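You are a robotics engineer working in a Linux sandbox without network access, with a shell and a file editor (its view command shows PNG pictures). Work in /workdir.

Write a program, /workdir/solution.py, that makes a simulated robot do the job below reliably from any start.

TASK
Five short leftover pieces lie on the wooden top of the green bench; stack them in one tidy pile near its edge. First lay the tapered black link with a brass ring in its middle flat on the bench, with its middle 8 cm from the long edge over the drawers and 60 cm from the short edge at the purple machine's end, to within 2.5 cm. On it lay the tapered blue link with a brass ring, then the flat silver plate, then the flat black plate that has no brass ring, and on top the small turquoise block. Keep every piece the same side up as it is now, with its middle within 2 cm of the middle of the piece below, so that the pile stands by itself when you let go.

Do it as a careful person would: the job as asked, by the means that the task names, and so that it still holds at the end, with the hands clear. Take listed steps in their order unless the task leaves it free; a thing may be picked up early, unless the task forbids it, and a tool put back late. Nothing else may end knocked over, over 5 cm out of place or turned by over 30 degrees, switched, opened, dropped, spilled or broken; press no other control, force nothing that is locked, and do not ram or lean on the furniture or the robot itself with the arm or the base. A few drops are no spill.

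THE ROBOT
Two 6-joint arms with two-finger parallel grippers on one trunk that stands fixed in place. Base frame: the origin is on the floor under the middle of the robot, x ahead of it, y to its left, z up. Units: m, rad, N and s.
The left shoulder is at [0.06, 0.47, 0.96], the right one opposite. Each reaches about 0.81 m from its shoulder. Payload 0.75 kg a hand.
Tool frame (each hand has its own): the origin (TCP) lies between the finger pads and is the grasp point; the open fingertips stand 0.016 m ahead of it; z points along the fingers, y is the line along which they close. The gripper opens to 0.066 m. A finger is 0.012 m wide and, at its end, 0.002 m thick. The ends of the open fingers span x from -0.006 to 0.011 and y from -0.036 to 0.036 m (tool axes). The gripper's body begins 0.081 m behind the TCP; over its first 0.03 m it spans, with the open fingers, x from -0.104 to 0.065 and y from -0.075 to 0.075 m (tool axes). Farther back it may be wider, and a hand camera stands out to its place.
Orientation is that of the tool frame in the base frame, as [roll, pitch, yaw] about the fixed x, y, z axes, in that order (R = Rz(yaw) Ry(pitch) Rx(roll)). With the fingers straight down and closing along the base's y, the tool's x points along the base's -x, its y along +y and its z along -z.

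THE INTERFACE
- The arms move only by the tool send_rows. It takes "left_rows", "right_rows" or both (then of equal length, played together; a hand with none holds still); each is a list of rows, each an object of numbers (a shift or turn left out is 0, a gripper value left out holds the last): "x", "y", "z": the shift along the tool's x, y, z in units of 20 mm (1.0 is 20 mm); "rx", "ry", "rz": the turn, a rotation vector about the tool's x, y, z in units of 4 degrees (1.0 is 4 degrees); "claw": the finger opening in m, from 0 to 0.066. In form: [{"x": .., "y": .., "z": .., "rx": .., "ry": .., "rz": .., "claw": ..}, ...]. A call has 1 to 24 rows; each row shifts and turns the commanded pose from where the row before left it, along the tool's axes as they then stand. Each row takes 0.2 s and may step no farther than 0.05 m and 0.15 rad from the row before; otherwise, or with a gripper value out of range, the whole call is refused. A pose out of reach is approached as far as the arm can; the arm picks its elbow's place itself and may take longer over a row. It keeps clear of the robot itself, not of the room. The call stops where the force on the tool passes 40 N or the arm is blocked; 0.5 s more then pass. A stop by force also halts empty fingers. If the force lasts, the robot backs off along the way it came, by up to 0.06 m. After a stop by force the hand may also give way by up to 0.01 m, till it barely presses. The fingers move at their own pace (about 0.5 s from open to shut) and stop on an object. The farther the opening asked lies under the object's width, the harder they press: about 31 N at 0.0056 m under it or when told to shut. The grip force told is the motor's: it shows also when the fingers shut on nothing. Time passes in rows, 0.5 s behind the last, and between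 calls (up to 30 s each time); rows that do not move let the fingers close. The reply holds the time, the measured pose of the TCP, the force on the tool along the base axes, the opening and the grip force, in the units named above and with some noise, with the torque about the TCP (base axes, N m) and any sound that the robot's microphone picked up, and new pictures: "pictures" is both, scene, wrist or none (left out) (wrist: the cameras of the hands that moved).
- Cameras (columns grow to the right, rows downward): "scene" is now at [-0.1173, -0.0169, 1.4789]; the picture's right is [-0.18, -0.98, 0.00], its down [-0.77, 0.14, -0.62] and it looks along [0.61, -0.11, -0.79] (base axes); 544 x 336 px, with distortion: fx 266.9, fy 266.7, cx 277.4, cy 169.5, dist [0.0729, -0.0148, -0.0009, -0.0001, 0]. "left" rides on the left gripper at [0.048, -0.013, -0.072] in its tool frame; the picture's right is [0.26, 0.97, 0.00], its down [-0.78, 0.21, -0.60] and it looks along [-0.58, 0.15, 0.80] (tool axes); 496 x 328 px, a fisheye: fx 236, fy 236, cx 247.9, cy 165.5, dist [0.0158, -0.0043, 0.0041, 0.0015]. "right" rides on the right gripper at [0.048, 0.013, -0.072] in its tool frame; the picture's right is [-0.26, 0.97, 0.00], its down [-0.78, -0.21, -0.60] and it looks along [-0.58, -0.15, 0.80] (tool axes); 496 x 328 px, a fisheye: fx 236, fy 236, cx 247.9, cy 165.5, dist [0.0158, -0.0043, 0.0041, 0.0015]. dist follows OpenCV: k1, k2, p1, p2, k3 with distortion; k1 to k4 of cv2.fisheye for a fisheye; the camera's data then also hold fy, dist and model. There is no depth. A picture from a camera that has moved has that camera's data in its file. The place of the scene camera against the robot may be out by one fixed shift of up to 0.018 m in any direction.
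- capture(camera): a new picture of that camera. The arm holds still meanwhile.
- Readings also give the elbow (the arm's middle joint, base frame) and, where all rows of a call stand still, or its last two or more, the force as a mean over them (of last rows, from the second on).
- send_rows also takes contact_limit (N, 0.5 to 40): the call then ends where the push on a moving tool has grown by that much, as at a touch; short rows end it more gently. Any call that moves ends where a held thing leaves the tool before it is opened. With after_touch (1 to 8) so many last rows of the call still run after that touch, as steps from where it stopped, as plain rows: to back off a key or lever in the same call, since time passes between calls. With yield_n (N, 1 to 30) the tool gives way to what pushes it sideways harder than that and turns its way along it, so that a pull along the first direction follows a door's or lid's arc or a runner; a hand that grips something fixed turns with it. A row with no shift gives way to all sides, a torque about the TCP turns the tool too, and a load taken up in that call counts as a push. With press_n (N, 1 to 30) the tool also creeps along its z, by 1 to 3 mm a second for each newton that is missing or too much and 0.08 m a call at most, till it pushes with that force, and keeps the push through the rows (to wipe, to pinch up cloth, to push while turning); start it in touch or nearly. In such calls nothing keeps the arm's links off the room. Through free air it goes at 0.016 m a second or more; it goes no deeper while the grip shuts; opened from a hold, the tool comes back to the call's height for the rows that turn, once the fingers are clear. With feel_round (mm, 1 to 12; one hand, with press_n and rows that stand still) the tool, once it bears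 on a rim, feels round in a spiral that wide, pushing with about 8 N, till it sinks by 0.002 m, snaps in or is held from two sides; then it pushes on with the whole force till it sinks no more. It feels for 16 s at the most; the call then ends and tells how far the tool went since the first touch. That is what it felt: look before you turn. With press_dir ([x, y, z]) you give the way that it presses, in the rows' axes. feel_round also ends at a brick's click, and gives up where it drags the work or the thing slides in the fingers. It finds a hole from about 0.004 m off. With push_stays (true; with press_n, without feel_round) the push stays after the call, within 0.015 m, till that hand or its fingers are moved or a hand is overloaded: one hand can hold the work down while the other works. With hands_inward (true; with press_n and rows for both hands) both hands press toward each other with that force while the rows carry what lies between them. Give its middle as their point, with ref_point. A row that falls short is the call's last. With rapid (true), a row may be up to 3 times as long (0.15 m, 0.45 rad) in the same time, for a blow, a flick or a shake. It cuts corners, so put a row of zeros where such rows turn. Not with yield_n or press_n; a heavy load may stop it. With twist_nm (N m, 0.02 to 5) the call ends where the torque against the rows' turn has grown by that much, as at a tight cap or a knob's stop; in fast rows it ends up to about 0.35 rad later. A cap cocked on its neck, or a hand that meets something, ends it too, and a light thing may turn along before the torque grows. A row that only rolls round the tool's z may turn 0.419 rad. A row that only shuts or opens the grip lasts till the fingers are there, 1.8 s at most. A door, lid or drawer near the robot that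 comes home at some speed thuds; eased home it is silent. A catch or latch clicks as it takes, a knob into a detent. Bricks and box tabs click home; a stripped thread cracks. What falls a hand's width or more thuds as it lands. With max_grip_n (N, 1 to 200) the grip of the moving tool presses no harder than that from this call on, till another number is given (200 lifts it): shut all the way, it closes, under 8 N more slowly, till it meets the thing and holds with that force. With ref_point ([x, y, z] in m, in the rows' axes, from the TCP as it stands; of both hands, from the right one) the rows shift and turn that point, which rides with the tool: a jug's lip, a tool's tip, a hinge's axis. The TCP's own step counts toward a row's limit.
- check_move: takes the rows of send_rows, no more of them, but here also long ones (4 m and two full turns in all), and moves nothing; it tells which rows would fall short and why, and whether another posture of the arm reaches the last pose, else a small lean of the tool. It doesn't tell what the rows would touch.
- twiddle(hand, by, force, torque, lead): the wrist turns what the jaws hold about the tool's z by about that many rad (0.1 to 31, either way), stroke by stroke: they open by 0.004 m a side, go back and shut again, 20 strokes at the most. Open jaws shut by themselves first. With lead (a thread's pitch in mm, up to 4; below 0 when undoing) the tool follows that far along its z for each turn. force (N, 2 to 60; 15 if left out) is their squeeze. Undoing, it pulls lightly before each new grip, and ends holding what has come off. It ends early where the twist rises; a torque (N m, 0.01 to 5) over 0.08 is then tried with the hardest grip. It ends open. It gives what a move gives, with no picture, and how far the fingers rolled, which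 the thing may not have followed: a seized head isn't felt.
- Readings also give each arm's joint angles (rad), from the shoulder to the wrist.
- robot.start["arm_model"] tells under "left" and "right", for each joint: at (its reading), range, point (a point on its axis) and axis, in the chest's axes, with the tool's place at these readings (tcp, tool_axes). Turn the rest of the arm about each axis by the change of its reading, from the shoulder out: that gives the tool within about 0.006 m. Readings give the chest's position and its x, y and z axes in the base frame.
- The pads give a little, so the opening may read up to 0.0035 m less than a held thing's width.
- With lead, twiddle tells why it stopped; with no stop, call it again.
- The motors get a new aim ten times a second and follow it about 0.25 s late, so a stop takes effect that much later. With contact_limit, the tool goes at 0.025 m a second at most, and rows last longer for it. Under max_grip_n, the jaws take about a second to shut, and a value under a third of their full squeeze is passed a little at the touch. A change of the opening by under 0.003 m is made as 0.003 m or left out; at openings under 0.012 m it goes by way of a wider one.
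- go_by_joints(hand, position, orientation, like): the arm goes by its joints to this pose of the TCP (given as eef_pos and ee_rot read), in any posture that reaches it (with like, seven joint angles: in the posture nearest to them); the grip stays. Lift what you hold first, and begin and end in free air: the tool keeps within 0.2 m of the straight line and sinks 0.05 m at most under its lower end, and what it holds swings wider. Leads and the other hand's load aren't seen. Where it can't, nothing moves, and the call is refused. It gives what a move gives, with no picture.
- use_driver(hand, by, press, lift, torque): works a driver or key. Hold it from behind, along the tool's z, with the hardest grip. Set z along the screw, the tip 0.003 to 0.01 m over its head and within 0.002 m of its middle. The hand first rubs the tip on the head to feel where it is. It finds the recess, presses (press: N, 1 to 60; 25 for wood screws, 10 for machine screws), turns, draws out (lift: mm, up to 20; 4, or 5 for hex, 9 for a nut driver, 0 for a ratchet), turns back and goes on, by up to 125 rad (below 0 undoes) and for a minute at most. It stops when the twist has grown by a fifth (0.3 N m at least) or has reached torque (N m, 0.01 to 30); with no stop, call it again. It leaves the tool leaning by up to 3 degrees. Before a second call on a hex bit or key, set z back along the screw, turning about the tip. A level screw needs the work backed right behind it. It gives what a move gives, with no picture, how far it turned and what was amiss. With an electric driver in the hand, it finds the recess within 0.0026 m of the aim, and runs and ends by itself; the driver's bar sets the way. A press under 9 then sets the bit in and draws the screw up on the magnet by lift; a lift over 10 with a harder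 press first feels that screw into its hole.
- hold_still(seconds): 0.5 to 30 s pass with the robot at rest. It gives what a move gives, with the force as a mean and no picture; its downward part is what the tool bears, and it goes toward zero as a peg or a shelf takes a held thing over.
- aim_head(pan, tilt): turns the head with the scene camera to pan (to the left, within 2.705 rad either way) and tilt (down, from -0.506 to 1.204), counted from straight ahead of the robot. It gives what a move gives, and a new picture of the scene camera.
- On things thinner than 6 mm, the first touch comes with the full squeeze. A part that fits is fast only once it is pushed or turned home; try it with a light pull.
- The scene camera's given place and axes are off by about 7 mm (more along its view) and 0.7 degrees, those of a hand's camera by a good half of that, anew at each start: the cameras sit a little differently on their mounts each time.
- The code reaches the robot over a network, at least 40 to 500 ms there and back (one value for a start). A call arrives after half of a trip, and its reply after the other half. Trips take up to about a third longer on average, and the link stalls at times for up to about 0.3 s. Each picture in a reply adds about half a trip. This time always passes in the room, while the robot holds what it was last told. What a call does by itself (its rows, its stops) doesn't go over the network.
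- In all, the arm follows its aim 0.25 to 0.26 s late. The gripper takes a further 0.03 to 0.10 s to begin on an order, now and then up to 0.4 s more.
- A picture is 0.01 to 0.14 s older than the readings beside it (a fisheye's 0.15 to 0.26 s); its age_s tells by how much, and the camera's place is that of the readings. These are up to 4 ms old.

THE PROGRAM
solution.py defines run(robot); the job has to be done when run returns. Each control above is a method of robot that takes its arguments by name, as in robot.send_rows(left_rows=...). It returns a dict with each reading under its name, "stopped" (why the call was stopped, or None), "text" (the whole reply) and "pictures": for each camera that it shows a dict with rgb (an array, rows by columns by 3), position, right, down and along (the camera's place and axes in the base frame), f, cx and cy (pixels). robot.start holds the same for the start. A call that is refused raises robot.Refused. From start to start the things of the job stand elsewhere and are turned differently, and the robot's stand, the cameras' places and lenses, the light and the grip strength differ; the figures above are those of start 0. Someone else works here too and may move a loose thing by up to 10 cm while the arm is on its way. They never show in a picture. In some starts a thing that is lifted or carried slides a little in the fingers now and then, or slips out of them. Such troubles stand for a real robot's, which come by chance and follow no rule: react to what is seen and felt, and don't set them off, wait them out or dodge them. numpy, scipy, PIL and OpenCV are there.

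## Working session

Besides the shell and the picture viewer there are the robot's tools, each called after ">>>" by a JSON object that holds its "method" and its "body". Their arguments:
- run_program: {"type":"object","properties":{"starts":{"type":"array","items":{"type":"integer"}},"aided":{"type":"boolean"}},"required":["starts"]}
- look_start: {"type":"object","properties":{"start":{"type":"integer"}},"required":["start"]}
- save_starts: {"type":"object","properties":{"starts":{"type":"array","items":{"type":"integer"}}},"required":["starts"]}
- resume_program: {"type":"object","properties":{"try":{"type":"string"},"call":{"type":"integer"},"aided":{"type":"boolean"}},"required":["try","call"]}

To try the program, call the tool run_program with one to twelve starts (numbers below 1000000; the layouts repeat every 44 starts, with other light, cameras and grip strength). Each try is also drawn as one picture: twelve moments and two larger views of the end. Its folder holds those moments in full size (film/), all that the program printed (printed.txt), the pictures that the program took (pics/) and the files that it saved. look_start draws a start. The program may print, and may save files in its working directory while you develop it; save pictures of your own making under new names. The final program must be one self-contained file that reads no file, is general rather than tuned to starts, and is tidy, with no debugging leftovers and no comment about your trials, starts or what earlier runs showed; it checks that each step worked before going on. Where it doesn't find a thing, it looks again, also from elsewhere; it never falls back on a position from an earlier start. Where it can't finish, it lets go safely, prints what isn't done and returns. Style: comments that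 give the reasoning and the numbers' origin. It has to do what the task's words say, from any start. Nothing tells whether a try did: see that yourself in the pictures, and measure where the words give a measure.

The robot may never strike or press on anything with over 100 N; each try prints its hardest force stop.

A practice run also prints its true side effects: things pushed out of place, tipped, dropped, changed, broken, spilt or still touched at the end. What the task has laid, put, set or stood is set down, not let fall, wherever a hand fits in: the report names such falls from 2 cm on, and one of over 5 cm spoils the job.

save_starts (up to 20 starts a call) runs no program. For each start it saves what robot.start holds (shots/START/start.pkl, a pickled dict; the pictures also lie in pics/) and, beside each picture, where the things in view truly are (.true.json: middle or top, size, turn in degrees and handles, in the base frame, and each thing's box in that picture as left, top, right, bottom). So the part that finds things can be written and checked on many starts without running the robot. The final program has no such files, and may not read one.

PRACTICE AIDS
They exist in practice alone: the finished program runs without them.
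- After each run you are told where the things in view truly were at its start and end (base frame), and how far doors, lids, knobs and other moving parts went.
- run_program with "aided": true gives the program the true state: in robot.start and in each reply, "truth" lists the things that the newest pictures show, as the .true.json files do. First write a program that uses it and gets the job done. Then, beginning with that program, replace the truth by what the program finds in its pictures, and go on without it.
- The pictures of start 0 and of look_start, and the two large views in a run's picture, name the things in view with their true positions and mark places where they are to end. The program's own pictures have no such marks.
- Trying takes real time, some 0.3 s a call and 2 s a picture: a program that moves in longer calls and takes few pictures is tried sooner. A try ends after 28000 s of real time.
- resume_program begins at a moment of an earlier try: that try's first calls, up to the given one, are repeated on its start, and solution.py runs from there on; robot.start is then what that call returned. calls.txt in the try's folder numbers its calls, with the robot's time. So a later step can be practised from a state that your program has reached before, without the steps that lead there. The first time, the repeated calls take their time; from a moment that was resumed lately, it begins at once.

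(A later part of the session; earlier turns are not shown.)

```bash
cd /workdir && sed -n 1240,1645p solution.py
```

```text
            cost = self.crowding(grasp, start, gripping=True)
            return cost + self.onward(grasp, start)[0] if np.isfinite(cost) else cost

        options = [grasp for arm in self.arms for grasp in itertools.chain(
            grasps(arm, self.piece.solid, asides=(-7, -4, 0, 4, 7)),
            grasps(arm, self.piece.solid, skews=(-40, -34, -27, -20, -10, 10, 20, 27, 34, 40)))]
        return self._best(options, extra)

    def _best(self, options, extra):
        """The cheapest of these grasps, where each failure of a like one counts against it."""
        def cost(grasp):
            hand = self.grip_pose(grasp)
            failures = sum(arm is grasp.arm and np.linalg.norm(hand.minus(tried)[3:]) < 20 * DEG
                           for arm, tried in self.piece.failures())
            return grasp.cost + strain(grasp.arm, hand) + 4 * failures

        return cheapest([(cost(grasp), grasp) for grasp in options], extra)[1]

    def room(self, shift=0):
        return gap([(self.piece.solid, self.piece.pose.shifted(shift))], self.obstacles)

    def cramped(self, grasp):
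        """Whether the fingers would come within about 6 mm of a close neighbour."""
        return self.room() < 25 * MM and self.crowding(grasp, self.piece.pose, gripping=True) > 2

    def slide(self):
        """A way to press on the piece and the shift that gives it the most room; None if none."""
        start, solid, room = self.piece.pose, self.piece.solid, self.room()
        shifts = [rot_z(way * DEG) @ (length, 0, 0)
                  for way in range(0, 360, 30) for length in (0.025, 0.04, 0.06)]
        # Its middle stays 4 cm inside the bench, and it comes no nearer to anything on the way.
        shifts = [shift for shift in shifts if (start.p + shift)[0] > 0.04
                  and self.room(shift) > min(room + 5 * MM, 25 * MM)
                  and all(self.room(shift * share) > min(room, 10 * MM) - MM
                          for share in (0.2, 0.5, 0.75))]
        if self.piece.under or not shifts:
            return None
        shift = max(shifts, key=lambda shift: self.room(shift) - 0.1 * np.linalg.norm(shift)
                    - 0.05 * start.shifted(shift).apart(GOAL))
        end = start.shifted(shift)
        press = self._best([press for arm in self.arms for press in presses(arm, solid)],
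                           lambda press: strain(press.arm, end @ press.hold)
                           + self.crowding(press, start) + self.crowding(press, end))
        return (press, shift) if press else None

    def grip_pose(self, grasp):
        return self.piece.pose @ grasp.hold.shifted(grasp.aside)

    def hover(self, grasp):
        """A pose behind the grip that is clear of things by more than the arm may be off."""
        hands = [grasp.arm.reachable(backed(self.grip_pose(grasp), height))
                 for height in np.arange(0.08, 0.17, 0.02)]
        return max(hands, key=lambda hand: gap(hand_parts(hand, grasp.opening), self.obstacles))

    @staticmethod
    def _turn(grasp, start, end):
        """The piece's turn between two places, the way round that waist and tool roll can go."""
        change = grasp.arm.joints_for(end @ grasp.hold) - grasp.arm.joints_for(start @ grasp.hold)
        rolled = change[0] - change[5]
        return rolled + wrap(end.yaw - start.yaw - rolled)

    def route(self, grasp, start, end, bow=0.0):
        """Tool poses that carry the piece level and low from over start to over end, or None.

        Halfway, the route lies `bow` to the left of the straight line.
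        """
        arm, turn, length = grasp.arm, self._turn(grasp, start, end), end.apart(start)
        shares = np.linspace(0, 1, 2 + int(max((length + abs(bow)) / 0.02, abs(turn) / 0.1)))
        way = end.p - start.p
        places = start.p + np.outer(shares, way) \
            + np.outer(np.sin(np.pi * shares), np.cross(UP, way) * bow / max(length, MM))
        for low in CARRY + np.array([0, 10, 25, 50]) * MM:
            # It climbs late, but is over a pile's top from 12 cm before it.
            places[:, 2] = np.maximum(low, np.maximum(
                (start.p[2] + CARRY) * ramp(shares * length, 0.3, 0.12),
                (end.p[2] + CARRY) * ramp((1 - shares) * length, 0.3, 0.12)))
            hands = [flat(place, start.yaw + turn * share) @ grasp.hold
                     for place, share in zip(places, shares)]
            path = np.array([arm.joints_for(hand) for hand in hands])
            if np.abs(np.diff(path, axis=0)).max() > 0.5 or leeway(path) <= 0:
                return None
            if all(self._clear(grasp, arm.hand(joints).shifted(-DIP * UP)) for joints in path):
                return hands
        return None

    def hazard(self, place):
        """Cost of a slip here: on another's edge a piece tumbles over, at the bench's it falls."""
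        room = gap([(self.piece.solid, flat(place.p * (1, 1, 0), place.yaw))], self.obstacles)
        return ramp(room, 10 * MM, -5 * MM) + 2 * ramp(place.p[0], 0.06, 0.01)

    def safest_route(self, grasp, start, end):
        """The route that keeps most to the bare bench, without being long or hard on the arm."""
        def cost(hands):
            return sum(self.hazard(grasp.arm.reachable(hand) @ grasp.hold.inverse())
                       + 0.1 + 0.05 * min(strain(grasp.arm, hand), 8) for hand in hands)

        routes = [self.route(grasp, start, end, bow) for bow in np.arange(-120, 121, 20) * MM
                  if abs(bow) <= 0.6 * end.apart(start)]
        return min(filter(None, routes), key=cost, default=None)

    def _clear(self, grasp, hand):
        """Whether the hand and its load pass here, with the load's middle over the bench."""
        load = hand @ grasp.hold.inverse()
        parts = [(self.piece.solid, load)] + hand_parts(hand, self.piece.solid.size[1])
        return load.p[0] > 0 and gap(parts, self.obstacles) > 8 * MM


# ---------------------------------------------------------------- the job

class Job:
    def __init__(self, robot):
        self.world = World(robot)
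        self.arms = [Arm(robot, side) for side in ("left", "right")]

    def prepare(self):
        for arm in self.arms:
            arm.park(rise=0.05)
            arm.calibrate()
        views = self.world.find_bench()
        for arm in self.arms:
            arm.stand = self.world.stand(self.world.head.state)
        self.survey(views)

    def survey(self, views=()):
        """Find all pieces with the head; look for missing ones from over the bench, by hand."""
        self.world.survey(views)
        for along in (0.6, 0.85, 0.35, 0.73, 0.48):       # the fingers hide a part of each view
            if not self.world.missing():
                return
            # From 18 cm up the hand's camera takes in 25 cm each way, and sees behind the pile.
            hand = Pose((0.1, along, 0.18), FINGERS_DOWN)
            arm = min(self.arms, key=lambda arm: (arm.stand @ Pose(arm.shoulder)).apart(hand))
            arm.grip(WIDE_OPEN)
            arm.reach_out(hand)
            view = self.picture(arm)
            self.world.review(view, arm.camera, set(), flat((0.17, along, 0), 0), 0.25)
            for piece in self.world.missing():
                if piece.body:
                    self.world.find_fallen(view, arm.camera, piece)
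            arm.park(rise=0)

    def picture(self, arm):
        """A hand picture, with the held piece found in it and, like the fingers, ruled out."""
        view = arm.picture()
        view.cover(fingers(arm.opening), arm.mount)
        if arm.load:
            self.gauge_load(arm, view)
            view.cover([(arm.load.solid, arm.load.pose)], arm.mount)
        return view

    def look(self, arm, piece=None):
        """Bring the hand's and the pieces' places up to date; insist on seeing the given piece."""
        view, camera = self.picture(arm), arm.camera
        doubled = camera.state, 4 * camera.cov
        if piece in self.world.track(view, camera) | {None}:
            return view
        # Something else in the picture may have misled the fit, or the hand is farther off.
        camera.state, camera.cov = doubled
        if self.world.track(view, camera, only=piece):
            return view
        camera.loosen(ARM_ERROR)
        piece.sure = False
        if not arm.load:
            self.world.find_fallen(view, arm.camera, piece)
        raise Setback(f"the {piece.name} isn't where it was")

    @staticmethod
    def gauge_load(arm, view):
        """Find how the piece sits in the fingers now: it may have slid or swung between them."""
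        load, camera = arm.load, Body(None, arm.mount)
        load.loosen([4 * MM, 0.5 * MM, 3 * MM, 1 * DEG, 4 * DEG, 1 * DEG])
        fits = [EdgeFit(view, camera, [load], (8, 6, 4, 3, 2, 1.5))]
        if fits[0].support[load] < 0.7:
            fits += [EdgeFit(view, camera, [load], (12, 8, 6, 4, 3, 2, 1.5),
                             {load: load.state + (x * MM, 0, z * MM, 0, swing * DEG, 0)})
                     for x, z, swing in box((-8, 0, 8), (0, 5), (-12, 0, 12))]
        fit = max(fits, key=lambda fit: fit.merit)
        if fit.support[load] > 0.4:
            fit.adopt()

    def approach(self, planner, grasp, height):
        """Bring the open fingers to this height over the grasp, looking on the way.

        The first look is from high enough for any error of the arm, the second from close by.
        """
        arm, piece = grasp.arm, planner.piece
        arm.grip(grasp.opening)
        arm.reach_out(planner.hover(grasp))
        self.look(arm, piece)
        if not np.isfinite(strain(arm, planner.grip_pose(grasp))):
            raise Setback(f"the {piece.name} is out of this grip's reach")
        arm.settle(backed(planner.grip_pose(grasp), height + 12 * MM), 4 * MM)
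        self.look(arm, piece)
        arm.settle(backed(planner.grip_pose(grasp), height))

    def slide(self, planner, press, shift):
        """Draw the piece along the bench under the fingertips, which grip better than wood."""
        arm = press.arm
        self.approach(planner, press, 10 * MM)
        arm.touch_down(planner.grip_pose(press))
        # Aiming 12 mm too low presses with about 10 N, and keeps some of it through any dip.
        pressed = arm.hand().shifted(-12 * MM * UP)
        arm.follow([pressed.shifted(shift * share) for share in np.linspace(0, 1, 12)], learn=False)
        planner.piece.lay(planner.piece.pose.shifted(shift), doubt=12 * MM)
        arm.line(backed(arm.hand(), 0.05), step=7 * MM, learn=False)
        self.look(arm)

    def pick(self, planner, grasp):
        """Grip the piece and lift it; gives the grasp as it has turned out."""
        arm, piece = grasp.arm, planner.piece
        self.approach(planner, grasp, piece.solid.size[2] + 3 * MM)
        arm.line(planner.grip_pose(grasp), step=4 * MM)
        self.look(arm, piece)
        arm.settle(planner.grip_pose(grasp))
        miss = (piece.pose.inverse() @ arm.hand()).p - grasp.hold.p - grasp.aside
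        if np.linalg.norm(miss[:2]) > 6 * MM or miss[2] > 0.3 * piece.solid.size[2]:
            raise Setback(f"the fingers didn't get round the {piece.name}")
        arm.grip(0.0)
        if arm.opening < piece.solid.size[1] - 10 * MM:
            raise Setback(f"the fingers missed the {piece.name}")
        # The fingers centre the piece, and square it unless their opening tells otherwise.
        skew = grasp.skew if arm.opening > piece.solid.size[1] + 2 * MM else 0
        held = arm.hand().inverse() @ piece.pose @ flat((0, 0, 0), (grasp.skew - skew) * DEG)
        held.p[1] = 0
        arm.load = Body(piece.solid, held, [2 * MM] * 3 + [(10 if grasp.skew else 2) * DEG] * 3)
        piece.body, piece.under = None, None
        arm.line(arm.hand().shifted(CARRY * UP), step=6 * MM)
        return grasp._replace(skew=skew)

    @staticmethod
    def held(grasp):
        """The grasp with the hold as last seen, and the held piece's place."""
        arm = grasp.arm
        if not arm.holding:
            raise Setback("the piece has slipped out")
        load = arm.hand() @ arm.load.pose
        return grasp._replace(hold=arm.load.pose.inverse()), flat(load.p, load.yaw)

    def sight_pile(self, planner, grasp, view, place, under):
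        """Carry the piece to beside the pile, till its top shows past the piece and the fingers."""
        def cost(aside):
            hand = aside.shifted(CARRY * UP) @ grasp.hold
            shown = len(contour(view, hand @ grasp.arm.mount, under.solid, under.pose)[0])
            return strain(grasp.arm, hand) + 30 * (1 - shown / len(under.solid.points)) \
                + 20 * aside.apart(place) + 3 * planner.hazard(aside)

        asides = [place @ Pose((x * MM, y * MM, 0)) for x in (-60, -30, 0, 30, 60)
                  for y in (-55, -40, 0, 40, 55) if x or y]
        for _ in range(3):
            start = self.held(grasp)[1].shifted(-CARRY * UP)
            aside = cheapest([(cost(aside), aside) for aside in asides],
                             lambda aside: 0 if planner.route(grasp, start, aside) else np.inf)[1]
            self.carry(planner, grasp, aside)
            with suppress(Setback):
                self.look(grasp.arm, under)
                return aside
            asides = [other for other in asides if other.apart(aside) > 45 * MM]
        raise Setback(f"the {under.name} doesn't show on the pile")

    def carry(self, planner, grasp, place):
        """Take the held piece to the carrying height over a place."""
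        grasp, start = self.held(grasp)
        hands = planner.safest_route(grasp, start.shifted(-CARRY * UP), place) if place else None
        if not hands:
            raise Setback(f"no clear way for the {planner.piece.name}")
        grasp.arm.settle(hands[0], 6 * MM)
        grasp.arm.follow(hands[1:])

    def bring(self, grasp, place, height, within=1.5 * MM):
        """Settle the held piece at this height over a place nearby."""
        grasp.arm.settle(place.shifted(height * UP) @ self.held(grasp)[0].hold, within)

    def put(self, planner, grasp):
        """Carry the held piece to the next place on its way and set it down."""
        arm, piece = grasp.arm, planner.piece
        view = self.look(arm)
        grasp, start = self.held(grasp)
        place = planner.onward(grasp, start.shifted(-CARRY * UP))[1]
        if place and place.p[2] > MM:
            under = self.world.support_at(place.p)
            aside = self.sight_pile(planner, grasp, view, place, under)
            place = flat(under.top.p, place.yaw + wrap(under.pose.yaw - place.yaw, np.pi))
            # Gain the full height, then cross the pile's edge at the usual carrying pace.
            self.bring(grasp, aside, CARRY, 5 * MM)
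            arm.line(place.shifted(CARRY * UP) @ self.held(grasp)[0].hold, step=25 * MM)
            self.picture(arm)
        else:
            self.carry(planner, grasp, place)
            self.look(arm)
        # The piece may slide to the last, so check it as it stands, before letting go.
        for _ in range(3):
            self.bring(grasp, place, 12 * MM)
            arm.touch_down(place @ self.held(grasp)[0].hold)
            self.picture(arm)
            standing = self.held(grasp)[1]
            if standing.apart(place) < 5 * MM and abs(standing.p[2] - place.p[2]) < 9 * MM:
                break
            arm.line(arm.hand().shifted(20 * MM * UP), step=5 * MM)
        else:
            raise Setback(f"the {piece.name} doesn't come to rest at its place")
        self.release(arm, piece, grasp.opening)
        self.look(arm)

    def release(self, arm, piece, opening):
        """Open, note where the piece is left, and rise clear of it."""
        if arm.load:
            left = arm.hand() @ arm.load.pose
            # One that has slipped out lies up to 3 cm from where the hand has stopped.
            piece.lay(left, self.world.support_at(left.p), (5 if arm.holding else 25) * MM)
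        arm.load = None
        arm.grip(opening)
        arm.line(backed(arm.hand(), 0.05), step=7 * MM)

    def move(self, piece, goal):
        """Take a piece to its goal or a step towards it; False if there is no way to.

        A piece with no room for the fingers, or one that they keep missing, is first slid clear.
        """
        planner = Planner(self.world, self.arms, piece, goal)
        if goal and not planner.ends:
            return False
        grasp, shift = planner.choose(), None
        if not grasp or planner.cramped(grasp) or len(piece.failures()) % 3 == 2:
            grasp, shift = planner.slide() or (grasp, None)
        if not grasp:
            return False
        arm, attempt = grasp.arm, planner.grip_pose(grasp)
        piece.attempts.append((arm, attempt))
        try:
            if shift is None:
                grasp = self.pick(planner, grasp)
                self.put(planner, grasp)
                piece.attempts.pop()
            else:
                self.slide(planner, grasp, shift)
        except (Setback, arm.robot.Refused) as trouble:
            print("Setback:", trouble)
            self.recover(piece, grasp)
        arm.park()
        return True

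    def recover(self, piece, grasp):
        """Leave the hand empty and over the things, with a held piece set down at a free place."""
        arm = grasp.arm
        with suppress(Setback):
            if arm.holding:
                self.put(Planner(self.world, self.arms, piece, None), grasp)
                return
        with suppress(Setback):
            if arm.holding:
                arm.touch_down(arm.hand())
        carried = arm.load is not None
        self.release(arm, piece, grasp.opening)
        if carried:
            self.world.find_fallen(self.picture(arm), arm.camera, piece)

    def placed(self, level):
        """Whether the piece for this level of the pile lies there, with its middle and its ends."""
        piece, under = self.world.pieces[level], self.world.pieces[level - 1] if level else None
        if piece in self.world.missing() or piece.under is not under:
            return False
        place = under.pose if under else GOAL
        off = max(piece.pose.apart(place), 40 * MM * abs(wrap(piece.pose.yaw - place.yaw, np.pi)))
        # About half the task's tolerance leaves room for the cameras' errors.  A covered piece has
        # passed that test, and is known only by way of the top one, up to 1 cm off.
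        return off < (22 if self.world.upon(piece) else 12) * MM

    def step(self):
        """Make the next move; False once the pile stands."""
        world = self.world
        level = next((level for level in range(len(ORDER)) if not self.placed(level)), None)
        if level is None:
            return False
        piece = world.pieces[level]
        if piece in world.missing():
            raise Setback(f"the {piece.name} can't be found")
        goal = world.pieces[level - 1].top if level else GOAL
        if piece in world.uncovered() and self.move(piece, goal):
            return True
        # Something is in the way: put aside the loose piece nearest to this one or to the pile.
        distances = {other: min(other.pose.apart(piece.pose), other.pose.apart(goal))
                     for other in world.uncovered() if other in world.pieces[level + 1:]}
        for other in sorted(distances, key=distances.get):
            if distances[other] < 0.13 and self.move(other, None):      # a link and a finger long
                return True
        raise Setback(f"there is no way to bring the {piece.name} to the pile")


def run(robot):
    job = Job(robot)
    try:
        job.prepare()
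        # Five moves do it, ten if each needs a stop; the rest is for setbacks.
        for _ in range(25):
            if not job.step():
                break
            job.survey()
    except (Setback, robot.Refused) as trouble:
        print("Stopped:", trouble)
    undone = [piece.name + " (upside down)" * piece.flipped
              for level, piece in enumerate(job.world.pieces)
              if piece.flipped or not job.placed(level)]
    print("Not in place: " + ", ".join(undone) if undone else "The pile stands.")
```

>>> {"method": "run_program", "body": {"starts": [32,33,34,35,36,37,38,39,40,41,42,43], "aided": false}}

```text
start 32: the program ran to its end; ended at 650 s after 278 calls; force stops 0; side effects: none; picture: runs/021_start32/film.png
truly, at the start (base frame, m): rocker link middle [0.347, -0.002, 0.908], turned 90.0 degrees; wheel bench middle [0.594, 0.25, 0.45], turned -90.0 degrees; rocker link middle [0.463, 0.062, 0.908], turned 90.0 degrees; brake adapter middle [0.435, -0.119, 0.905], turned 90.0 degrees; brake adapter middle [0.446, 0.382, 0.905], turned -180.0 degrees; hose block middle [0.613, 0.161, 0.91], turned 90.0 degrees; gauge needle middle [0.672, 0.145, 1.07], turned to 135.0 degrees (shut 0.0, open 270.0); rotor feeler middle [0.664, 0.125, 0.995], slid to 0.0 (shut 0.0, open 0.02); spoke clamp jaw middle [0.472, -0.33, 0.965], slid to 0.0 (shut 0.0, open 0.034); spoke clamp lever middle [0.54, -0.33, 1.002], turned to 0.0 degrees (shut 0.0, open 60.0); spoke tension meter middle [0.46, 0.55, 0.91], turned -90.0 degrees; thread rolling die middle [0.514, -0.404, 0.962], turned to 0.0 degrees (shut 0.0, open 360.0); rotor on the gauge middle [0.747, 0.067, 1.05], turned to 0.0 degrees (shut 0.0, open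 360.0); wheel bench upper right drawer middle [0.491, -0.114, 0.714], slid to 0.0 (shut 0.0, open 0.38); rag middle [0.68, -0.147, 0.903], its own corners [[0.749, -0.217, 0.906], [0.751, -0.079, 0.905], [0.612, -0.076, 0.903], [0.61, -0.215, 0.904]], 100% lying open
truly, at the end (base frame, m): rocker link middle [0.333, 0.051, 0.908], turned 90.0 degrees; wheel bench middle [0.594, 0.25, 0.45], turned -90.0 degrees; rocker link middle [0.337, 0.049, 0.924], turned 90.0 degrees; brake adapter middle [0.336, 0.052, 0.937], turned 91.0 degrees; brake adapter middle [0.336, 0.051, 0.947], turned -90.0 degrees; hose block middle [0.335, 0.049, 0.962], turned 90.0 degrees; red spoke key middle [0.35, 0.75, 0.904], turned -70.0 degrees; rim feeler middle [0.538, 0.83, 1.09], slid to 0.0 (shut 0.0, open 0.02); spoke tension meter middle [0.46, 0.55, 0.91], turned -90.0 degrees; spoke threader crank middle [0.5, -0.503, 0.944], turned to 0.0 degrees (shut 0.0, open 360.0)
truly, parts that move: gauge needle turns from 0 (shut) to 270 (open) degrees: 135 at the start, 135 to 135 on the way, 135 at the end; rotor feeler slides from 0 (shut) to 20 (open) mm: 0 at the start, 0 to 0 on the way, 0 at the end; spoke clamp jaw slides from 0 (shut) to 34 (open) mm: 0 at the start, 0 to 0 on the way, 0 at the end; spoke clamp lever turns from 0 (shut) to 60 (open) degrees: 0 at the start, 0 to 0 on the way, 0 at the end; thread rolling die turns from 0 (shut) to 360 (open) degrees: 0 at the start, 0 to 0 on the way, 0 at the end; rotor on the gauge turns from 0 (shut) to 360 (open) degrees: 0 at the start, 0 to 0 on the way, 0 at the end; wheel bench upper right drawer slides from 0 (shut) to 380 (open) mm: 0 at the start, 0 to 0 on the way, 0 at the end; spoke threader crank turns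 from 0 (shut) to 360 (open) degrees: 0 at the start, 0 to 0 on the way, 0 at the end
Setback: the black link isn't where it was
The pile stands.

start 33: the program ran to its end; ended at 811 s after 360 calls; force stops 0; side effects: none; picture: runs/021_start33/film.png
truly, at the start (base frame, m): rocker link middle [0.484, 0.153, 0.908], turned 90.0 degrees; wheel bench middle [0.694, 0.3, 0.45], turned -90.0 degrees; rocker link middle [0.544, 0.302, 0.908], turned 90.0 degrees; brake adapter middle [0.453, -0.134, 0.905], turned 90.0 degrees; brake adapter middle [0.408, 0.427, 0.905], turned -180.0 degrees; hose block middle [0.63, 0.205, 0.91], turned 90.0 degrees; spoke threader crank middle [0.6, -0.453, 0.944], turned to 0.0 degrees (shut 0.0, open 360.0); spoke clamp jaw middle [0.572, -0.28, 0.965], slid to 0.0 (shut 0.0, open 0.034); spoke tension meter middle [0.45, 0.623, 0.91], turned -90.0 degrees; spoke clamp lever middle [0.64, -0.28, 1.002], turned to 0.0 degrees (shut 0.0, open 60.0); gauge needle middle [0.772, 0.195, 1.07], turned to 135.0 degrees (shut 0.0, open 270.0); rotor feeler middle [0.764, 0.175, 0.995], slid to 0.0 (shut 0.0, open 0.02)
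truly, at the end (base frame, m): rocker link middle [0.433, 0.098, 0.908], turned 90.0 degrees; wheel bench middle [0.694, 0.3, 0.45], turned -90.0 degrees; rocker link middle [0.434, 0.098, 0.924], turned 90.0 degrees; brake adapter middle [0.435, 0.1, 0.937], turned 90.0 degrees; brake adapter middle [0.437, 0.1, 0.947], turned -90.0 degrees; hose block middle [0.438, 0.1, 0.962], turned 89.0 degrees; spoke tension meter middle [0.45, 0.623, 0.91], turned -90.0 degrees; red spoke key middle [0.45, 0.8, 0.904], turned -70.0 degrees; rim feeler middle [0.638, 0.88, 1.09], slid to 0.0 (shut 0.0, open 0.02)
truly, parts that move: spoke threader crank turns from 0 (shut) to 360 (open) degrees: 0 at the start, 0 to 0 on the way, 0 at the end; spoke clamp jaw slides from 0 (shut) to 34 (open) mm: 0 at the start, 0 to 0 on the way, 0 at the end; spoke clamp lever turns from 0 (shut) to 60 (open) degrees: 0 at the start, 0 to 0 on the way, 0 at the end; gauge needle turns from 0 (shut) to 270 (open) degrees: 135 at the start, 135 to 135 on the way, 135 at the end; rotor feeler slides from 0 (shut) to 20 (open) mm: 0 at the start, 0 to 0 on the way, 0 at the end; rim feeler slides from 0 (shut) to 20 (open) mm: 0 at the start, 0 to 0 on the way, 0 at the end; rotor on the gauge turns from 0 (shut) to 360 (open) degrees: 0 at the start, 0 to 0 on the way, 0 at the end; wheel bench upper right drawer slides from 0 (shut) to 380 (open) mm: 0 at the start, 0 to 0 on the way, 0 at the end
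Setback: the black link isn't where it was
Setback: the silver plate isn't where it was
Setback: the silver plate isn't where it was
Setback: the silver plate isn't where it was
Setback: the right hand is held up
The pile stands.

start 34: the program ran to its end; ended at 511 s after 240 calls; force stops 0; side effects: none; picture: runs/021_start34/film.png
truly, at the start (base frame, m): rocker link middle [0.375, -0.04, 0.908], turned 90.0 degrees; wheel bench middle [0.644, 0.2, 0.45], turned -90.0 degrees; rocker link middle [0.358, 0.176, 0.908], turned 90.0 degrees; brake adapter middle [0.488, -0.359, 0.905], turned 90.0 degrees; brake adapter middle [0.536, 0.327, 0.905], turned -180.0 degrees; hose block middle [0.605, -0.077, 0.91], turned 90.0 degrees; spoke tension meter middle [0.487, 0.5, 0.91], turned -90.0 degrees; spoke clamp jaw middle [0.522, -0.38, 0.965], slid to 0.0 (shut 0.0, open 0.034); gauge needle middle [0.722, 0.095, 1.07], turned to 135.0 degrees (shut 0.0, open 270.0); rotor feeler middle [0.714, 0.075, 0.995], slid to 0.0 (shut 0.0, open 0.02)
truly, at the end (base frame, m): rocker link middle [0.385, 0.002, 0.908], turned 90.0 degrees; wheel bench middle [0.644, 0.2, 0.45], turned -90.0 degrees; rocker link middle [0.384, 0.001, 0.924], turned 88.0 degrees; brake adapter middle [0.385, 0.004, 0.937], turned -92.0 degrees; brake adapter middle [0.383, 0.004, 0.947], turned 84.0 degrees; hose block middle [0.581, -0.058, 0.91], turned 88.0 degrees; red spoke key middle [0.4, 0.7, 0.904], turned -70.0 degrees; rim feeler middle [0.588, 0.78, 1.09], slid to 0.0 (shut 0.0, open 0.02); spoke tension meter middle [0.487, 0.5, 0.91], turned -90.0 degrees; spoke threader crank middle [0.55, -0.553, 0.944], turned to 0.0 degrees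 (shut 0.0, open 360.0); thread rolling die middle [0.564, -0.454, 0.962], turned to 0.0 degrees (shut 0.0, open 360.0)
truly, parts that move: spoke clamp jaw slides from 0 (shut) to 34 (open) mm: 0 at the start, 0 to 0 on the way, 0 at the end; gauge needle turns from 0 (shut) to 270 (open) degrees: 135 at the start, 135 to 135 on the way, 135 at the end; rotor feeler slides from 0 (shut) to 20 (open) mm: 0 at the start, 0 to 0 on the way, 0 at the end; spoke threader crank turns from 0 (shut) to 360 (open) degrees: 0 at the start, 0 to 0 on the way, 0 at the end; rim feeler slides from 0 (shut) to 20 (open) mm: 0 at the start, 0 to 0 on the way, 0 at the end; thread rolling die turns from 0 (shut) to 360 (open) degrees: 0 at the start, 0 to 0 on the way, 0 at the end; spoke clamp lever turns from 0 (shut) to 60 (open) degrees: 0 at the start, 0 to 0 on the way, 0 at the end; wheel bench upper right drawer slides from 0 (shut) to 380 (open) mm: 0 at the start, 0 to 0 on the way, 0 at the end
Setback: the blue link isn't where it was
Stopped: there is no way to bring the turquoise block to the pile
Not in place: turquoise block

start 35: the program ran to its end; ended at 522 s after 248 calls; force stops 1, the hardest at 40 N; side effects: none; picture: runs/021_start35/film.png
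truly, at the start (base frame, m): rocker link middle [0.503, -0.023, 0.908], turned 90.0 degrees; wheel bench middle [0.644, 0.25, 0.45], turned -90.0 degrees; rocker link middle [0.473, 0.149, 0.908], turned 90.0 degrees; brake adapter middle [0.341, -0.056, 0.905], turned 90.0 degrees; brake adapter middle [0.39, 0.439, 0.905], turned -180.0 degrees; hose block middle [0.592, 0.129, 0.91], turned 90.0 degrees; spoke clamp jaw middle [0.522, -0.33, 0.965], slid to 0.0 (shut 0.0, open 0.034); spoke clamp lever middle [0.59, -0.33, 1.002], turned to 0.0 degrees (shut 0.0, open 60.0); rotor feeler middle [0.714, 0.125, 0.995], slid to 0.0 (shut 0.0, open 0.02)
truly, at the end (base frame, m): rocker link middle [0.383, 0.053, 0.908], turned 89.0 degrees; wheel bench middle [0.644, 0.25, 0.45], turned -90.0 degrees; rocker link middle [0.384, 0.051, 0.924], turned 89.0 degrees; brake adapter middle [0.385, 0.052, 0.937], turned 89.0 degrees; brake adapter middle [0.386, 0.051, 0.947], turned -92.0 degrees; hose block middle [0.385, 0.053, 0.962], turned 87.0 degrees; spoke tension meter middle [0.4, 0.642, 0.91], turned -90.0 degrees; red spoke key middle [0.4, 0.75, 0.904], turned -70.0 degrees; rim feeler middle [0.588, 0.83, 1.09], slid to 0.0 (shut 0.0, open 0.02); spoke threader crank middle [0.55, -0.503, 0.944], turned to 0.0 degrees (shut 0.0, open 360.0)
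truly, parts that move: spoke clamp jaw slides from 0 (shut) to 34 (open) mm: 0 at the start, 0 to 0 on the way, 0 at the end; spoke clamp lever turns from 0 (shut) to 60 (open) degrees: 0 at the start, 0 to 0 on the way, 0 at the end; rotor feeler slides from 0 (shut) to 20 (open) mm: 0 at the start, 0 to 0 on the way, 0 at the end; spoke threader crank turns from 0 (shut) to 360 (open) degrees: 0 at the start, 0 to 0 on the way, 0 at the end; rim feeler slides from 0 (shut) to 20 (open) mm: 0 at the start, 0 to 0 on the way, 0 at the end; rotor on the gauge turns from 0 (shut) to 360 (open) degrees: 0 at the start, 0 to 0 on the way, 0 at the end; wheel bench upper right drawer slides from 0 (shut) to 380 (open) mm: 0 at the start, 0 to 0 on the way, 0 at the end; thread rolling die turns from 0 (shut) to 360 (open) degrees: 0 at the start, 0 to 0 on the way, 0 at the end
Setback: the black link is out of this grip's reach
The pile stands.

start 36: the program ran to its end; ended at 434 s after 227 calls; force stops 2, the hardest at 40 N; side effects: none; picture: runs/021_start36/film.png
truly, at the start (base frame, m): rocker link middle [0.379, -0.032, 0.908], turned 90.0 degrees; wheel bench middle [0.644, 0.3, 0.45], turned -90.0 degrees; rocker link middle [0.505, 0.095, 0.908], turned 90.0 degrees; brake adapter middle [0.465, -0.151, 0.905], turned 90.0 degrees; brake adapter middle [0.517, 0.237, 0.905], turned -180.0 degrees; hose block middle [0.602, 0.046, 0.91], turned 90.0 degrees; spoke clamp jaw middle [0.522, -0.28, 0.965], slid to 0.0 (shut 0.0, open 0.034); spoke clamp lever middle [0.59, -0.28, 1.002], turned to 0.0 degrees (shut 0.0, open 60.0); thread rolling die middle [0.565, -0.354, 0.962], turned to 0.0 degrees (shut 0.0, open 360.0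); rotor feeler middle [0.714, 0.175, 0.995], slid to 0.0 (shut 0.0, open 0.02); gauge needle middle [0.722, 0.195, 1.07], turned to 135.0 degrees (shut 0.0, open 270.0); wheel bench upper right drawer middle [0.541, -0.064, 0.714], slid to 0.0 (shut 0.0, open 0.38)
truly, at the end (base frame, m): rocker link middle [0.385, 0.098, 0.908], turned 90.0 degrees; wheel bench middle [0.644, 0.3, 0.45], turned -90.0 degrees; rocker link middle [0.388, 0.096, 0.924], turned 90.0 degrees; brake adapter middle [0.389, 0.098, 0.937], turned 90.0 degrees; brake adapter middle [0.395, 0.097, 0.947], turned -89.0 degrees; hose block middle [0.392, 0.1, 0.962], turned 91.0 degrees; red spoke key middle [0.4, 0.8, 0.904], turned -70.0 degrees; spoke tension meter middle [0.466, 0.6, 0.91], turned -90.0 degrees; rim feeler middle [0.588, 0.88, 1.09], slid to 0.0 (shut 0.0, open 0.02); spoke threader crank middle [0.55, -0.453, 0.944], turned to 0.0 degrees (shut 0.0, open 360.0)
truly, parts that move: spoke clamp jaw slides from 0 (shut) to 34 (open) mm: 0 at the start, 0 to 0 on the way, 0 at the end; spoke clamp lever turns from 0 (shut) to 60 (open) degrees: 0 at the start, 0 to 0 on the way, 0 at the end; thread rolling die turns from 0 (shut) to 360 (open) degrees: 0 at the start, 0 to 0 on the way, 0 at the end; rotor feeler slides from 0 (shut) to 20 (open) mm: 0 at the start, 0 to 0 on the way, 0 at the end; gauge needle turns from 0 (shut) to 270 (open) degrees: 135 at the start, 135 to 135 on the way, 135 at the end; wheel bench upper right drawer slides from 0 (shut) to 380 (open) mm: 0 at the start, 0 to 0 on the way, 0 at the end; rim feeler slides from 0 (shut) to 20 (open) mm: 0 at the start, 0 to 0 on the way, 0 at the end; spoke threader crank turns from 0 (shut) to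 360 (open) degrees: 0 at the start, 0 to 0 on the way, 0 at the end
Setback: stopped in row 3 (left hand): the held thing left the tool; the commanded pose is now the measured one
The pile stands.

start 37: the program ran to its end; ended at 384 s after 194 calls; force stops 0; side effects: none; picture: runs/021_start37/film.png
truly, at the start (base frame, m): rocker link middle [0.302, 0.051, 0.908], turned 90.0 degrees; wheel bench middle [0.594, 0.25, 0.45], turned -90.0 degrees; rocker link middle [0.442, 0.21, 0.908], turned 90.0 degrees; brake adapter middle [0.342, -0.225, 0.905], turned 90.0 degrees; brake adapter middle [0.487, 0.329, 0.905], turned -180.0 degrees; hose block middle [0.607, 0.123, 0.91], turned 90.0 degrees; spoke clamp jaw middle [0.472, -0.33, 0.965], slid to 0.0 (shut 0.0, open 0.034); gauge needle middle [0.672, 0.145, 1.07], turned to 135.0 degrees (shut 0.0, open 270.0); rotor feeler middle [0.664, 0.125, 0.995], slid to 0.0 (shut 0.0, open 0.02); wheel bench upper right drawer middle [0.491, -0.114, 0.714], slid to 0.0 (shut 0.0, open 0.38); spoke tension meter middle [0.391, 0.55, 0.91], turned -90.0 degrees; thread rolling die middle [0.514, -0.404, 0.962], turned to 0.0 degrees (shut 0.0, open 360.0); rag middle [0.68, -0.147, 0.903], its own corners [[0.749, -0.217, 0.906], [0.751, -0.079, 0.905], [0.612, -0.076, 0.903], [0.61, -0.215, 0.904]], 100% lying open
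truly, at the end (base frame, m): rocker link middle [0.332, 0.05, 0.908], turned 90.0 degrees; wheel bench middle [0.594, 0.25, 0.45], turned -90.0 degrees; rocker link middle [0.333, 0.049, 0.924], turned 90.0 degrees; brake adapter middle [0.334, 0.051, 0.937], turned 90.0 degrees; brake adapter middle [0.334, 0.05, 0.947], turned -90.0 degrees; hose block middle [0.336, 0.051, 0.962], turned 91.0 degrees; red spoke key middle [0.35, 0.75, 0.904], turned -70.0 degrees; spoke tension meter middle [0.391, 0.55, 0.91], turned -90.0 degrees; rim feeler middle [0.538, 0.83, 1.09], slid to 0.0 (shut 0.0, open 0.02); spoke threader crank middle [0.5, -0.503, 0.944], turned to 0.0 degrees (shut 0.0, open 360.0)
truly, parts that move: spoke clamp jaw slides from 0 (shut) to 34 (open) mm: 0 at the start, 0 to 0 on the way, 0 at the end; gauge needle turns from 0 (shut) to 270 (open) degrees: 135 at the start, 135 to 135 on the way, 135 at the end; rotor feeler slides from 0 (shut) to 20 (open) mm: 0 at the start, 0 to 0 on the way, 0 at the end; wheel bench upper right drawer slides from 0 (shut) to 380 (open) mm: 0 at the start, 0 to 0 on the way, 0 at the end; thread rolling die turns from 0 (shut) to 360 (open) degrees: 0 at the start, 0 to 0 on the way, 0 at the end; spoke threader crank turns from 0 (shut) to 360 (open) degrees: 0 at the start, 0 to 0 on the way, 0 at the end; rim feeler slides from 0 (shut) to 20 (open) mm: 0 at the start, 0 to 0 on the way, 0 at the end; wheel bench lower right drawer slides from 0 (shut) to 380 (open) mm: 0 at the start, 0 to 0 on the way, 0 at the end
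The pile stands.

start 38: the program ran to its end; ended at 445 s after 212 calls; force stops 0; side effects: none; picture: runs/021_start38/film.png
truly, at the start (base frame, m): rocker link middle [0.478, -0.058, 0.908], turned 90.0 degrees; wheel bench middle [0.644, 0.2, 0.45], turned -90.0 degrees; rocker link middle [0.421, 0.158, 0.908], turned 90.0 degrees; brake adapter middle [0.386, -0.142, 0.905], turned 90.0 degrees; brake adapter middle [0.494, 0.205, 0.905], turned -180.0 degrees; hose block middle [0.611, 0.035, 0.91], turned 90.0 degrees; spoke threader crank middle [0.55, -0.553, 0.944], turned to 0.0 degrees (shut 0.0, open 360.0); spoke clamp jaw middle [0.522, -0.38, 0.965], slid to 0.0 (shut 0.0, open 0.034); spoke clamp lever middle [0.59, -0.38, 1.002], turned to 0.0 degrees (shut 0.0, open 60.0); gauge needle middle [0.722, 0.095, 1.07], turned to 135.0 degrees (shut 0.0, open 270.0); rotor feeler middle [0.714, 0.075, 0.995], slid to 0.0 (shut 0.0, open 0.02); spoke tension meter middle [0.4, 0.563, 0.91], turned -90.0 degrees
truly, at the end (base frame, m): rocker link middle [0.383, 0.004, 0.908], turned 90.0 degrees; wheel bench middle [0.644, 0.2, 0.45], turned -90.0 degrees; rocker link middle [0.385, 0.003, 0.924], turned 90.0 degrees; brake adapter middle [0.386, 0.005, 0.937], turned 91.0 degrees; brake adapter middle [0.388, 0.004, 0.947], turned 91.0 degrees; hose block middle [0.389, 0.002, 0.962], turned 91.0 degrees; red spoke key middle [0.4, 0.7, 0.904], turned -70.0 degrees; spoke tension meter middle [0.4, 0.563, 0.91], turned -90.0 degrees; rim feeler middle [0.588, 0.78, 1.09], slid to 0.0 (shut 0.0, open 0.02); spoke threader crank middle [0.55, -0.553, 0.944], turned to 0.0 degrees (shut 0.0, open 360.0)
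truly, parts that move: spoke threader crank turns from 0 (shut) to 360 (open) degrees: 0 at the start, 0 to 0 on the way, 0 at the end; spoke clamp jaw slides from 0 (shut) to 34 (open) mm: 0 at the start, 0 to 0 on the way, 0 at the end; spoke clamp lever turns from 0 (shut) to 60 (open) degrees: 0 at the start, 0 to 0 on the way, 0 at the end; gauge needle turns from 0 (shut) to 270 (open) degrees: 135 at the start, 135 to 135 on the way, 135 at the end; rotor feeler slides from 0 (shut) to 20 (open) mm: 0 at the start, 0 to 0 on the way, 0 at the end; thread rolling die turns from 0 (shut) to 360 (open) degrees: 0 at the start, 0 to 0 on the way, 0 at the end; rim feeler slides from 0 (shut) to 20 (open) mm: 0 at the start, 0 to 0 on the way, 0 at the end; rotor on the gauge turns from 0 (shut) to 360 (open) degrees: 0 at the start, 0 to 0 on the way, 0 at the end
Setback: the blue link isn't where it was
The pile stands.

start 39: the program ran to its end; ended at 523 s after 229 calls; force stops 0; side effects: none; picture: runs/021_start39/film.png
truly, at the start (base frame, m): rocker link middle [0.508, -0.103, 0.908], turned 90.0 degrees; wheel bench middle [0.694, 0.15, 0.45], turned -90.0 degrees; rocker link middle [0.417, 0.139, 0.908], turned 90.0 degrees; brake adapter middle [0.522, -0.329, 0.905], turned 90.0 degrees; brake adapter middle [0.493, 0.181, 0.905], turned -180.0 degrees; hose block middle [0.639, -0.135, 0.91], turned 90.0 degrees; spoke clamp jaw middle [0.572, -0.43, 0.965], slid to 0.0 (shut 0.0, open 0.034); spoke clamp lever middle [0.64, -0.43, 1.002], turned to 0.0 degrees (shut 0.0, open 60.0)
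truly, at the end (base frame, m): rocker link middle [0.433, -0.048, 0.908], turned 90.0 degrees; wheel bench middle [0.694, 0.15, 0.45], turned -90.0 degrees; rocker link middle [0.435, -0.05, 0.924], turned 90.0 degrees; brake adapter middle [0.434, -0.051, 0.937], turned 90.0 degrees; brake adapter middle [0.432, -0.05, 0.947], turned 85.0 degrees; hose block middle [0.628, -0.101, 0.91], turned 87.0 degrees; red spoke key middle [0.45, 0.65, 0.904], turned -70.0 degrees; rim feeler middle [0.638, 0.73, 1.09], slid to 0.0 (shut 0.0, open 0.02); spoke threader crank middle [0.6, -0.603, 0.944], turned to 0.0 degrees (shut 0.0, open 360.0); spoke tension meter middle [0.532, 0.45, 0.91], turned -90.0 degrees
truly, parts that move: spoke clamp jaw slides from 0 (shut) to 34 (open) mm: 0 at the start, 0 to 0 on the way, 0 at the end; spoke clamp lever turns from 0 (shut) to 60 (open) degrees: 0 at the start, 0 to 0 on the way, 0 at the end; spoke threader crank turns from 0 (shut) to 360 (open) degrees: 0 at the start, 0 to 0 on the way, 0 at the end; rim feeler slides from 0 (shut) to 20 (open) mm: 0 at the start, 0 to 0 on the way, 0 at the end; thread rolling die turns from 0 (shut) to 360 (open) degrees: 0 at the start, 0 to 0 on the way, 0 at the end; rotor feeler slides from 0 (shut) to 20 (open) mm: 0 at the start, 0 to 0 on the way, 0 at the end; rotor on the gauge turns from 0 (shut) to 360 (open) degrees: 0 at the start, 0 to 0 on the way, 0 at the end; wheel bench upper right drawer slides from 0 (shut) to 380 (open) mm: 0 at the start, 0 to 0 on the way, 0 at the end
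Setback: the silver plate isn't where it was
Stopped: there is no way to bring the turquoise block to the pile
Not in place: turquoise block

start 40: the program ran to its end; ended at 579 s after 263 calls; force stops 0; side effects: none; picture: runs/021_start40/film.png
truly, at the start (base frame, m): rocker link middle [0.57, 0.089, 0.908], turned 90.0 degrees; wheel bench middle [0.694, 0.3, 0.45], turned -90.0 degrees; rocker link middle [0.364, 0.291, 0.908], turned 90.0 degrees; brake adapter middle [0.411, -0.106, 0.905], turned 90.0 degrees; brake adapter middle [0.519, 0.337, 0.905], turned -180.0 degrees; hose block middle [0.5, 0.21, 0.91], turned 90.0 degrees; spoke threader crank middle [0.6, -0.453, 0.944], turned to 0.0 degrees (shut 0.0, open 360.0); thread rolling die middle [0.614, -0.354, 0.962], turned to 0.0 degrees (shut 0.0, open 360.0); spoke clamp jaw middle [0.572, -0.28, 0.965], slid to 0.0 (shut 0.0, open 0.034); spoke clamp lever middle [0.64, -0.28, 1.002], turned to 0.0 degrees (shut 0.0, open 60.0); gauge needle middle [0.772, 0.195, 1.07], turned to 135.0 degrees (shut 0.0, open 270.0)
truly, at the end (base frame, m): rocker link middle [0.432, 0.099, 0.908], turned 90.0 degrees; wheel bench middle [0.694, 0.3, 0.45], turned -90.0 degrees; rocker link middle [0.433, 0.098, 0.924], turned 91.0 degrees; brake adapter middle [0.432, 0.095, 0.937], turned 90.0 degrees; brake adapter middle [0.433, 0.095, 0.947], turned -90.0 degrees; hose block middle [0.435, 0.094, 0.962], turned 90.0 degrees; spoke tension meter middle [0.45, 0.696, 0.91], turned -90.0 degrees; red spoke key middle [0.45, 0.8, 0.904], turned -70.0 degrees
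truly, parts that move: spoke threader crank turns from 0 (shut) to 360 (open) degrees: 0 at the start, 0 to 0 on the way, 0 at the end; thread rolling die turns from 0 (shut) to 360 (open) degrees: 0 at the start, 0 to 0 on the way, 0 at the end; spoke clamp jaw slides from 0 (shut) to 34 (open) mm: 0 at the start, 0 to 0 on the way, 0 at the end; spoke clamp lever turns from 0 (shut) to 60 (open) degrees: 0 at the start, 0 to 0 on the way, 0 at the end; gauge needle turns from 0 (shut) to 270 (open) degrees: 135 at the start, 135 to 135 on the way, 135 at the end; rim feeler slides from 0 (shut) to 20 (open) mm: 0 at the start, 0 to 0 on the way, 0 at the end; rotor feeler slides from 0 (shut) to 20 (open) mm: 0 at the start, 0 to 0 on the way, 0 at the end; rotor on the gauge turns from 0 (shut) to 360 (open) degrees: 0 at the start, 0 to 0 on the way, 0 at the end
Setback: stopped in row 5 (left hand): the held thing left the tool; the commanded pose is now the measured one
Setback: stopped in row 6 (left hand): the held thing left the tool; the commanded pose is now the measured one
The pile stands.

start 41: the program ran to its end; ended at 940 s after 432 calls; force stops 0; side effects: none; picture: runs/021_start41/film.png
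truly, at the start (base frame, m): rocker link middle [0.445, -0.065, 0.908], turned 90.0 degrees; wheel bench middle [0.644, 0.1, 0.45], turned -90.0 degrees; rocker link middle [0.387, 0.095, 0.908], turned 90.0 degrees; brake adapter middle [0.466, -0.208, 0.905], turned 90.0 degrees; brake adapter middle [0.594, 0.081, 0.905], turned -180.0 degrees; hose block middle [0.526, -0.041, 0.91], turned 90.0 degrees; spoke tension meter middle [0.506, 0.4, 0.91], turned -90.0 degrees
truly, at the end (base frame, m): rocker link middle [0.381, -0.096, 0.908], turned 89.0 degrees; wheel bench middle [0.644, 0.1, 0.45], turned -90.0 degrees; rocker link middle [0.381, -0.099, 0.924], turned 89.0 degrees; brake adapter middle [0.38, -0.099, 0.937], turned 89.0 degrees; brake adapter middle [0.382, -0.098, 0.947], turned -91.0 degrees; hose block middle [0.386, -0.1, 0.962], turned 88.0 degrees; red spoke key middle [0.4, 0.6, 0.904], turned -70.0 degrees; spoke threader crank middle [0.55, -0.653, 0.944], turned to 0.0 degrees (shut 0.0, open 360.0); spoke clamp jaw middle [0.522, -0.48, 0.965], slid to 0.0 (shut 0.0, open 0.034); thread rolling die middle [0.564, -0.554, 0.962], turned to 0.0 degrees (shut 0.0, open 360.0); spoke clamp lever middle [0.59, -0.48, 1.002], turned to 0.0 degrees (shut 0.0, open 60.0)
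truly, parts that move: rim feeler slides from 0 (shut) to 20 (open) mm: 0 at the start, 0 to 0 on the way, 0 at the end; spoke clamp jaw slides from 0 (shut) to 34 (open) mm: 0 at the start, 0 to 0 on the way, 0 at the end; spoke threader crank turns from 0 (shut) to 360 (open) degrees: 0 at the start, 0 to 0 on the way, 0 at the end; thread rolling die turns from 0 (shut) to 360 (open) degrees: 0 at the start, 0 to 0 on the way, 0 at the end; spoke clamp lever turns from 0 (shut) to 60 (open) degrees: 0 at the start, 0 to 0 on the way, 0 at the end; rotor feeler slides from 0 (shut) to 20 (open) mm: 0 at the start, 0 to 0 on the way, 0 at the end; rotor on the gauge turns from 0 (shut) to 360 (open) degrees: 0 at the start, 0 to 0 on the way, 0 at the end; wheel bench upper right drawer slides from 0 (shut) to 380 (open) mm: 0 at the start, 0 to 0 on the way, 0 at the end
Setback: the left hand is held up
Setback: the left hand is held up
Setback: the left hand is held up
Setback: the left hand is held up
Setback: the right hand is held up
The pile stands.

start 42: the program ran to its end; ended at 562 s after 272 calls; force stops 0; side effects: none; picture: runs/021_start42/film.png
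truly, at the start (base frame, m): rocker link middle [0.524, -0.093, 0.908], turned 90.0 degrees; wheel bench middle [0.694, 0.25, 0.45], turned -90.0 degrees; rocker link middle [0.436, 0.209, 0.908], turned 90.0 degrees; brake adapter middle [0.413, -0.222, 0.905], turned 90.0 degrees; brake adapter middle [0.461, 0.298, 0.905], turned -180.0 degrees; hose block middle [0.563, 0.077, 0.91], turned 90.0 degrees; spoke threader crank middle [0.6, -0.503, 0.944], turned to 0.0 degrees (shut 0.0, open 360.0); thread rolling die middle [0.615, -0.404, 0.962], turned to 0.0 degrees (shut 0.0, open 360.0); spoke clamp jaw middle [0.572, -0.33, 0.965], slid to 0.0 (shut 0.0, open 0.034)
truly, at the end (base frame, m): rocker link middle [0.435, 0.052, 0.908], turned 90.0 degrees; wheel bench middle [0.694, 0.25, 0.45], turned -90.0 degrees; rocker link middle [0.437, 0.051, 0.924], turned 90.0 degrees; brake adapter middle [0.438, 0.052, 0.937], turned 90.0 degrees; brake adapter middle [0.44, 0.048, 0.947], turned -90.0 degrees; hose block middle [0.439, 0.046, 0.962], turned 90.0 degrees; red spoke key middle [0.45, 0.75, 0.904], turned -70.0 degrees; spoke tension meter middle [0.45, 0.586, 0.91], turned -90.0 degrees; rim feeler middle [0.638, 0.83, 1.09], slid to 0.0 (shut 0.0, open 0.02)
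truly, parts that move: spoke threader crank turns from 0 (shut) to 360 (open) degrees: 0 at the start, 0 to 0 on the way, 0 at the end; thread rolling die turns from 0 (shut) to 360 (open) degrees: 0 at the start, 0 to 0 on the way, 0 at the end; spoke clamp jaw slides from 0 (shut) to 34 (open) mm: 0 at the start, 0 to 0 on the way, 0 at the end; rim feeler slides from 0 (shut) to 20 (open) mm: 0 at the start, 0 to 0 on the way, 0 at the end; spoke clamp lever turns from 0 (shut) to 60 (open) degrees: 0 at the start, 0 to 0 on the way, 0 at the end; rotor feeler slides from 0 (shut) to 20 (open) mm: 0 at the start, 0 to 0 on the way, 0 at the end; wheel bench upper right drawer slides from 0 (shut) to 380 (open) mm: 0 at the start, 0 to 0 on the way, 0 at the end; rotor on the gauge turns from 0 (shut) to 360 (open) degrees: 0 at the start, 0 to 0 on the way, 0 at the end
Setback: the black plate isn't where it was
The pile stands.

start 43: the program ran to its end; ended at 410 s after 205 calls; force stops 0; side effects: none; picture: runs/021_start43/film.png
truly, at the start (base frame, m): rocker link middle [0.379, -0.021, 0.908], turned 90.0 degrees; wheel bench middle [0.694, 0.3, 0.45], turned -90.0 degrees; rocker link middle [0.546, 0.191, 0.908], turned 90.0 degrees; brake adapter middle [0.482, -0.187, 0.905], turned 90.0 degrees; brake adapter middle [0.387, 0.238, 0.905], turned -180.0 degrees; hose block middle [0.57, 0.088, 0.91], turned 90.0 degrees; spoke clamp jaw middle [0.572, -0.28, 0.965], slid to 0.0 (shut 0.0, open 0.034); spoke clamp lever middle [0.64, -0.28, 1.002], turned to 0.0 degrees (shut 0.0, open 60.0)
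truly, at the end (base frame, m): rocker link middle [0.434, 0.098, 0.908], turned 91.0 degrees; wheel bench middle [0.694, 0.3, 0.45], turned -90.0 degrees; rocker link middle [0.434, 0.097, 0.924], turned 91.0 degrees; brake adapter middle [0.431, 0.099, 0.937], turned 91.0 degrees; brake adapter middle [0.433, 0.098, 0.947], turned -89.0 degrees; hose block middle [0.435, 0.098, 0.962], turned 91.0 degrees; red spoke key middle [0.45, 0.8, 0.904], turned -70.0 degrees; spoke tension meter middle [0.487, 0.6, 0.91], turned -90.0 degrees; rim feeler middle [0.638, 0.88, 1.09], slid to 0.0 (shut 0.0, open 0.02)
truly, parts that move: spoke clamp jaw slides from 0 (shut) to 34 (open) mm: 0 at the start, 0 to 0 on the way, 0 at the end; spoke clamp lever turns from 0 (shut) to 60 (open) degrees: 0 at the start, 0 to 0 on the way, 0 at the end; rim feeler slides from 0 (shut) to 20 (open) mm: 0 at the start, 0 to 0 on the way, 0 at the end; spoke threader crank turns from 0 (shut) to 360 (open) degrees: 0 at the start, 0 to 0 on the way, 0 at the end; wheel bench upper right drawer slides from 0 (shut) to 380 (open) mm: 0 at the start, 0 to 0 on the way, 0 at the end; rotor feeler slides from 0 (shut) to 20 (open) mm: 0 at the start, 0 to 0 on the way, 0 at the end; wheel bench lower right drawer slides from 0 (shut) to 380 (open) mm: 0 at the start, 0 to 0 on the way, 0 at the end; rotor on the gauge turns from 0 (shut) to 360 (open) degrees: 0 at the start, 0 to 0 on the way, 0 at the end
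The pile stands.
```

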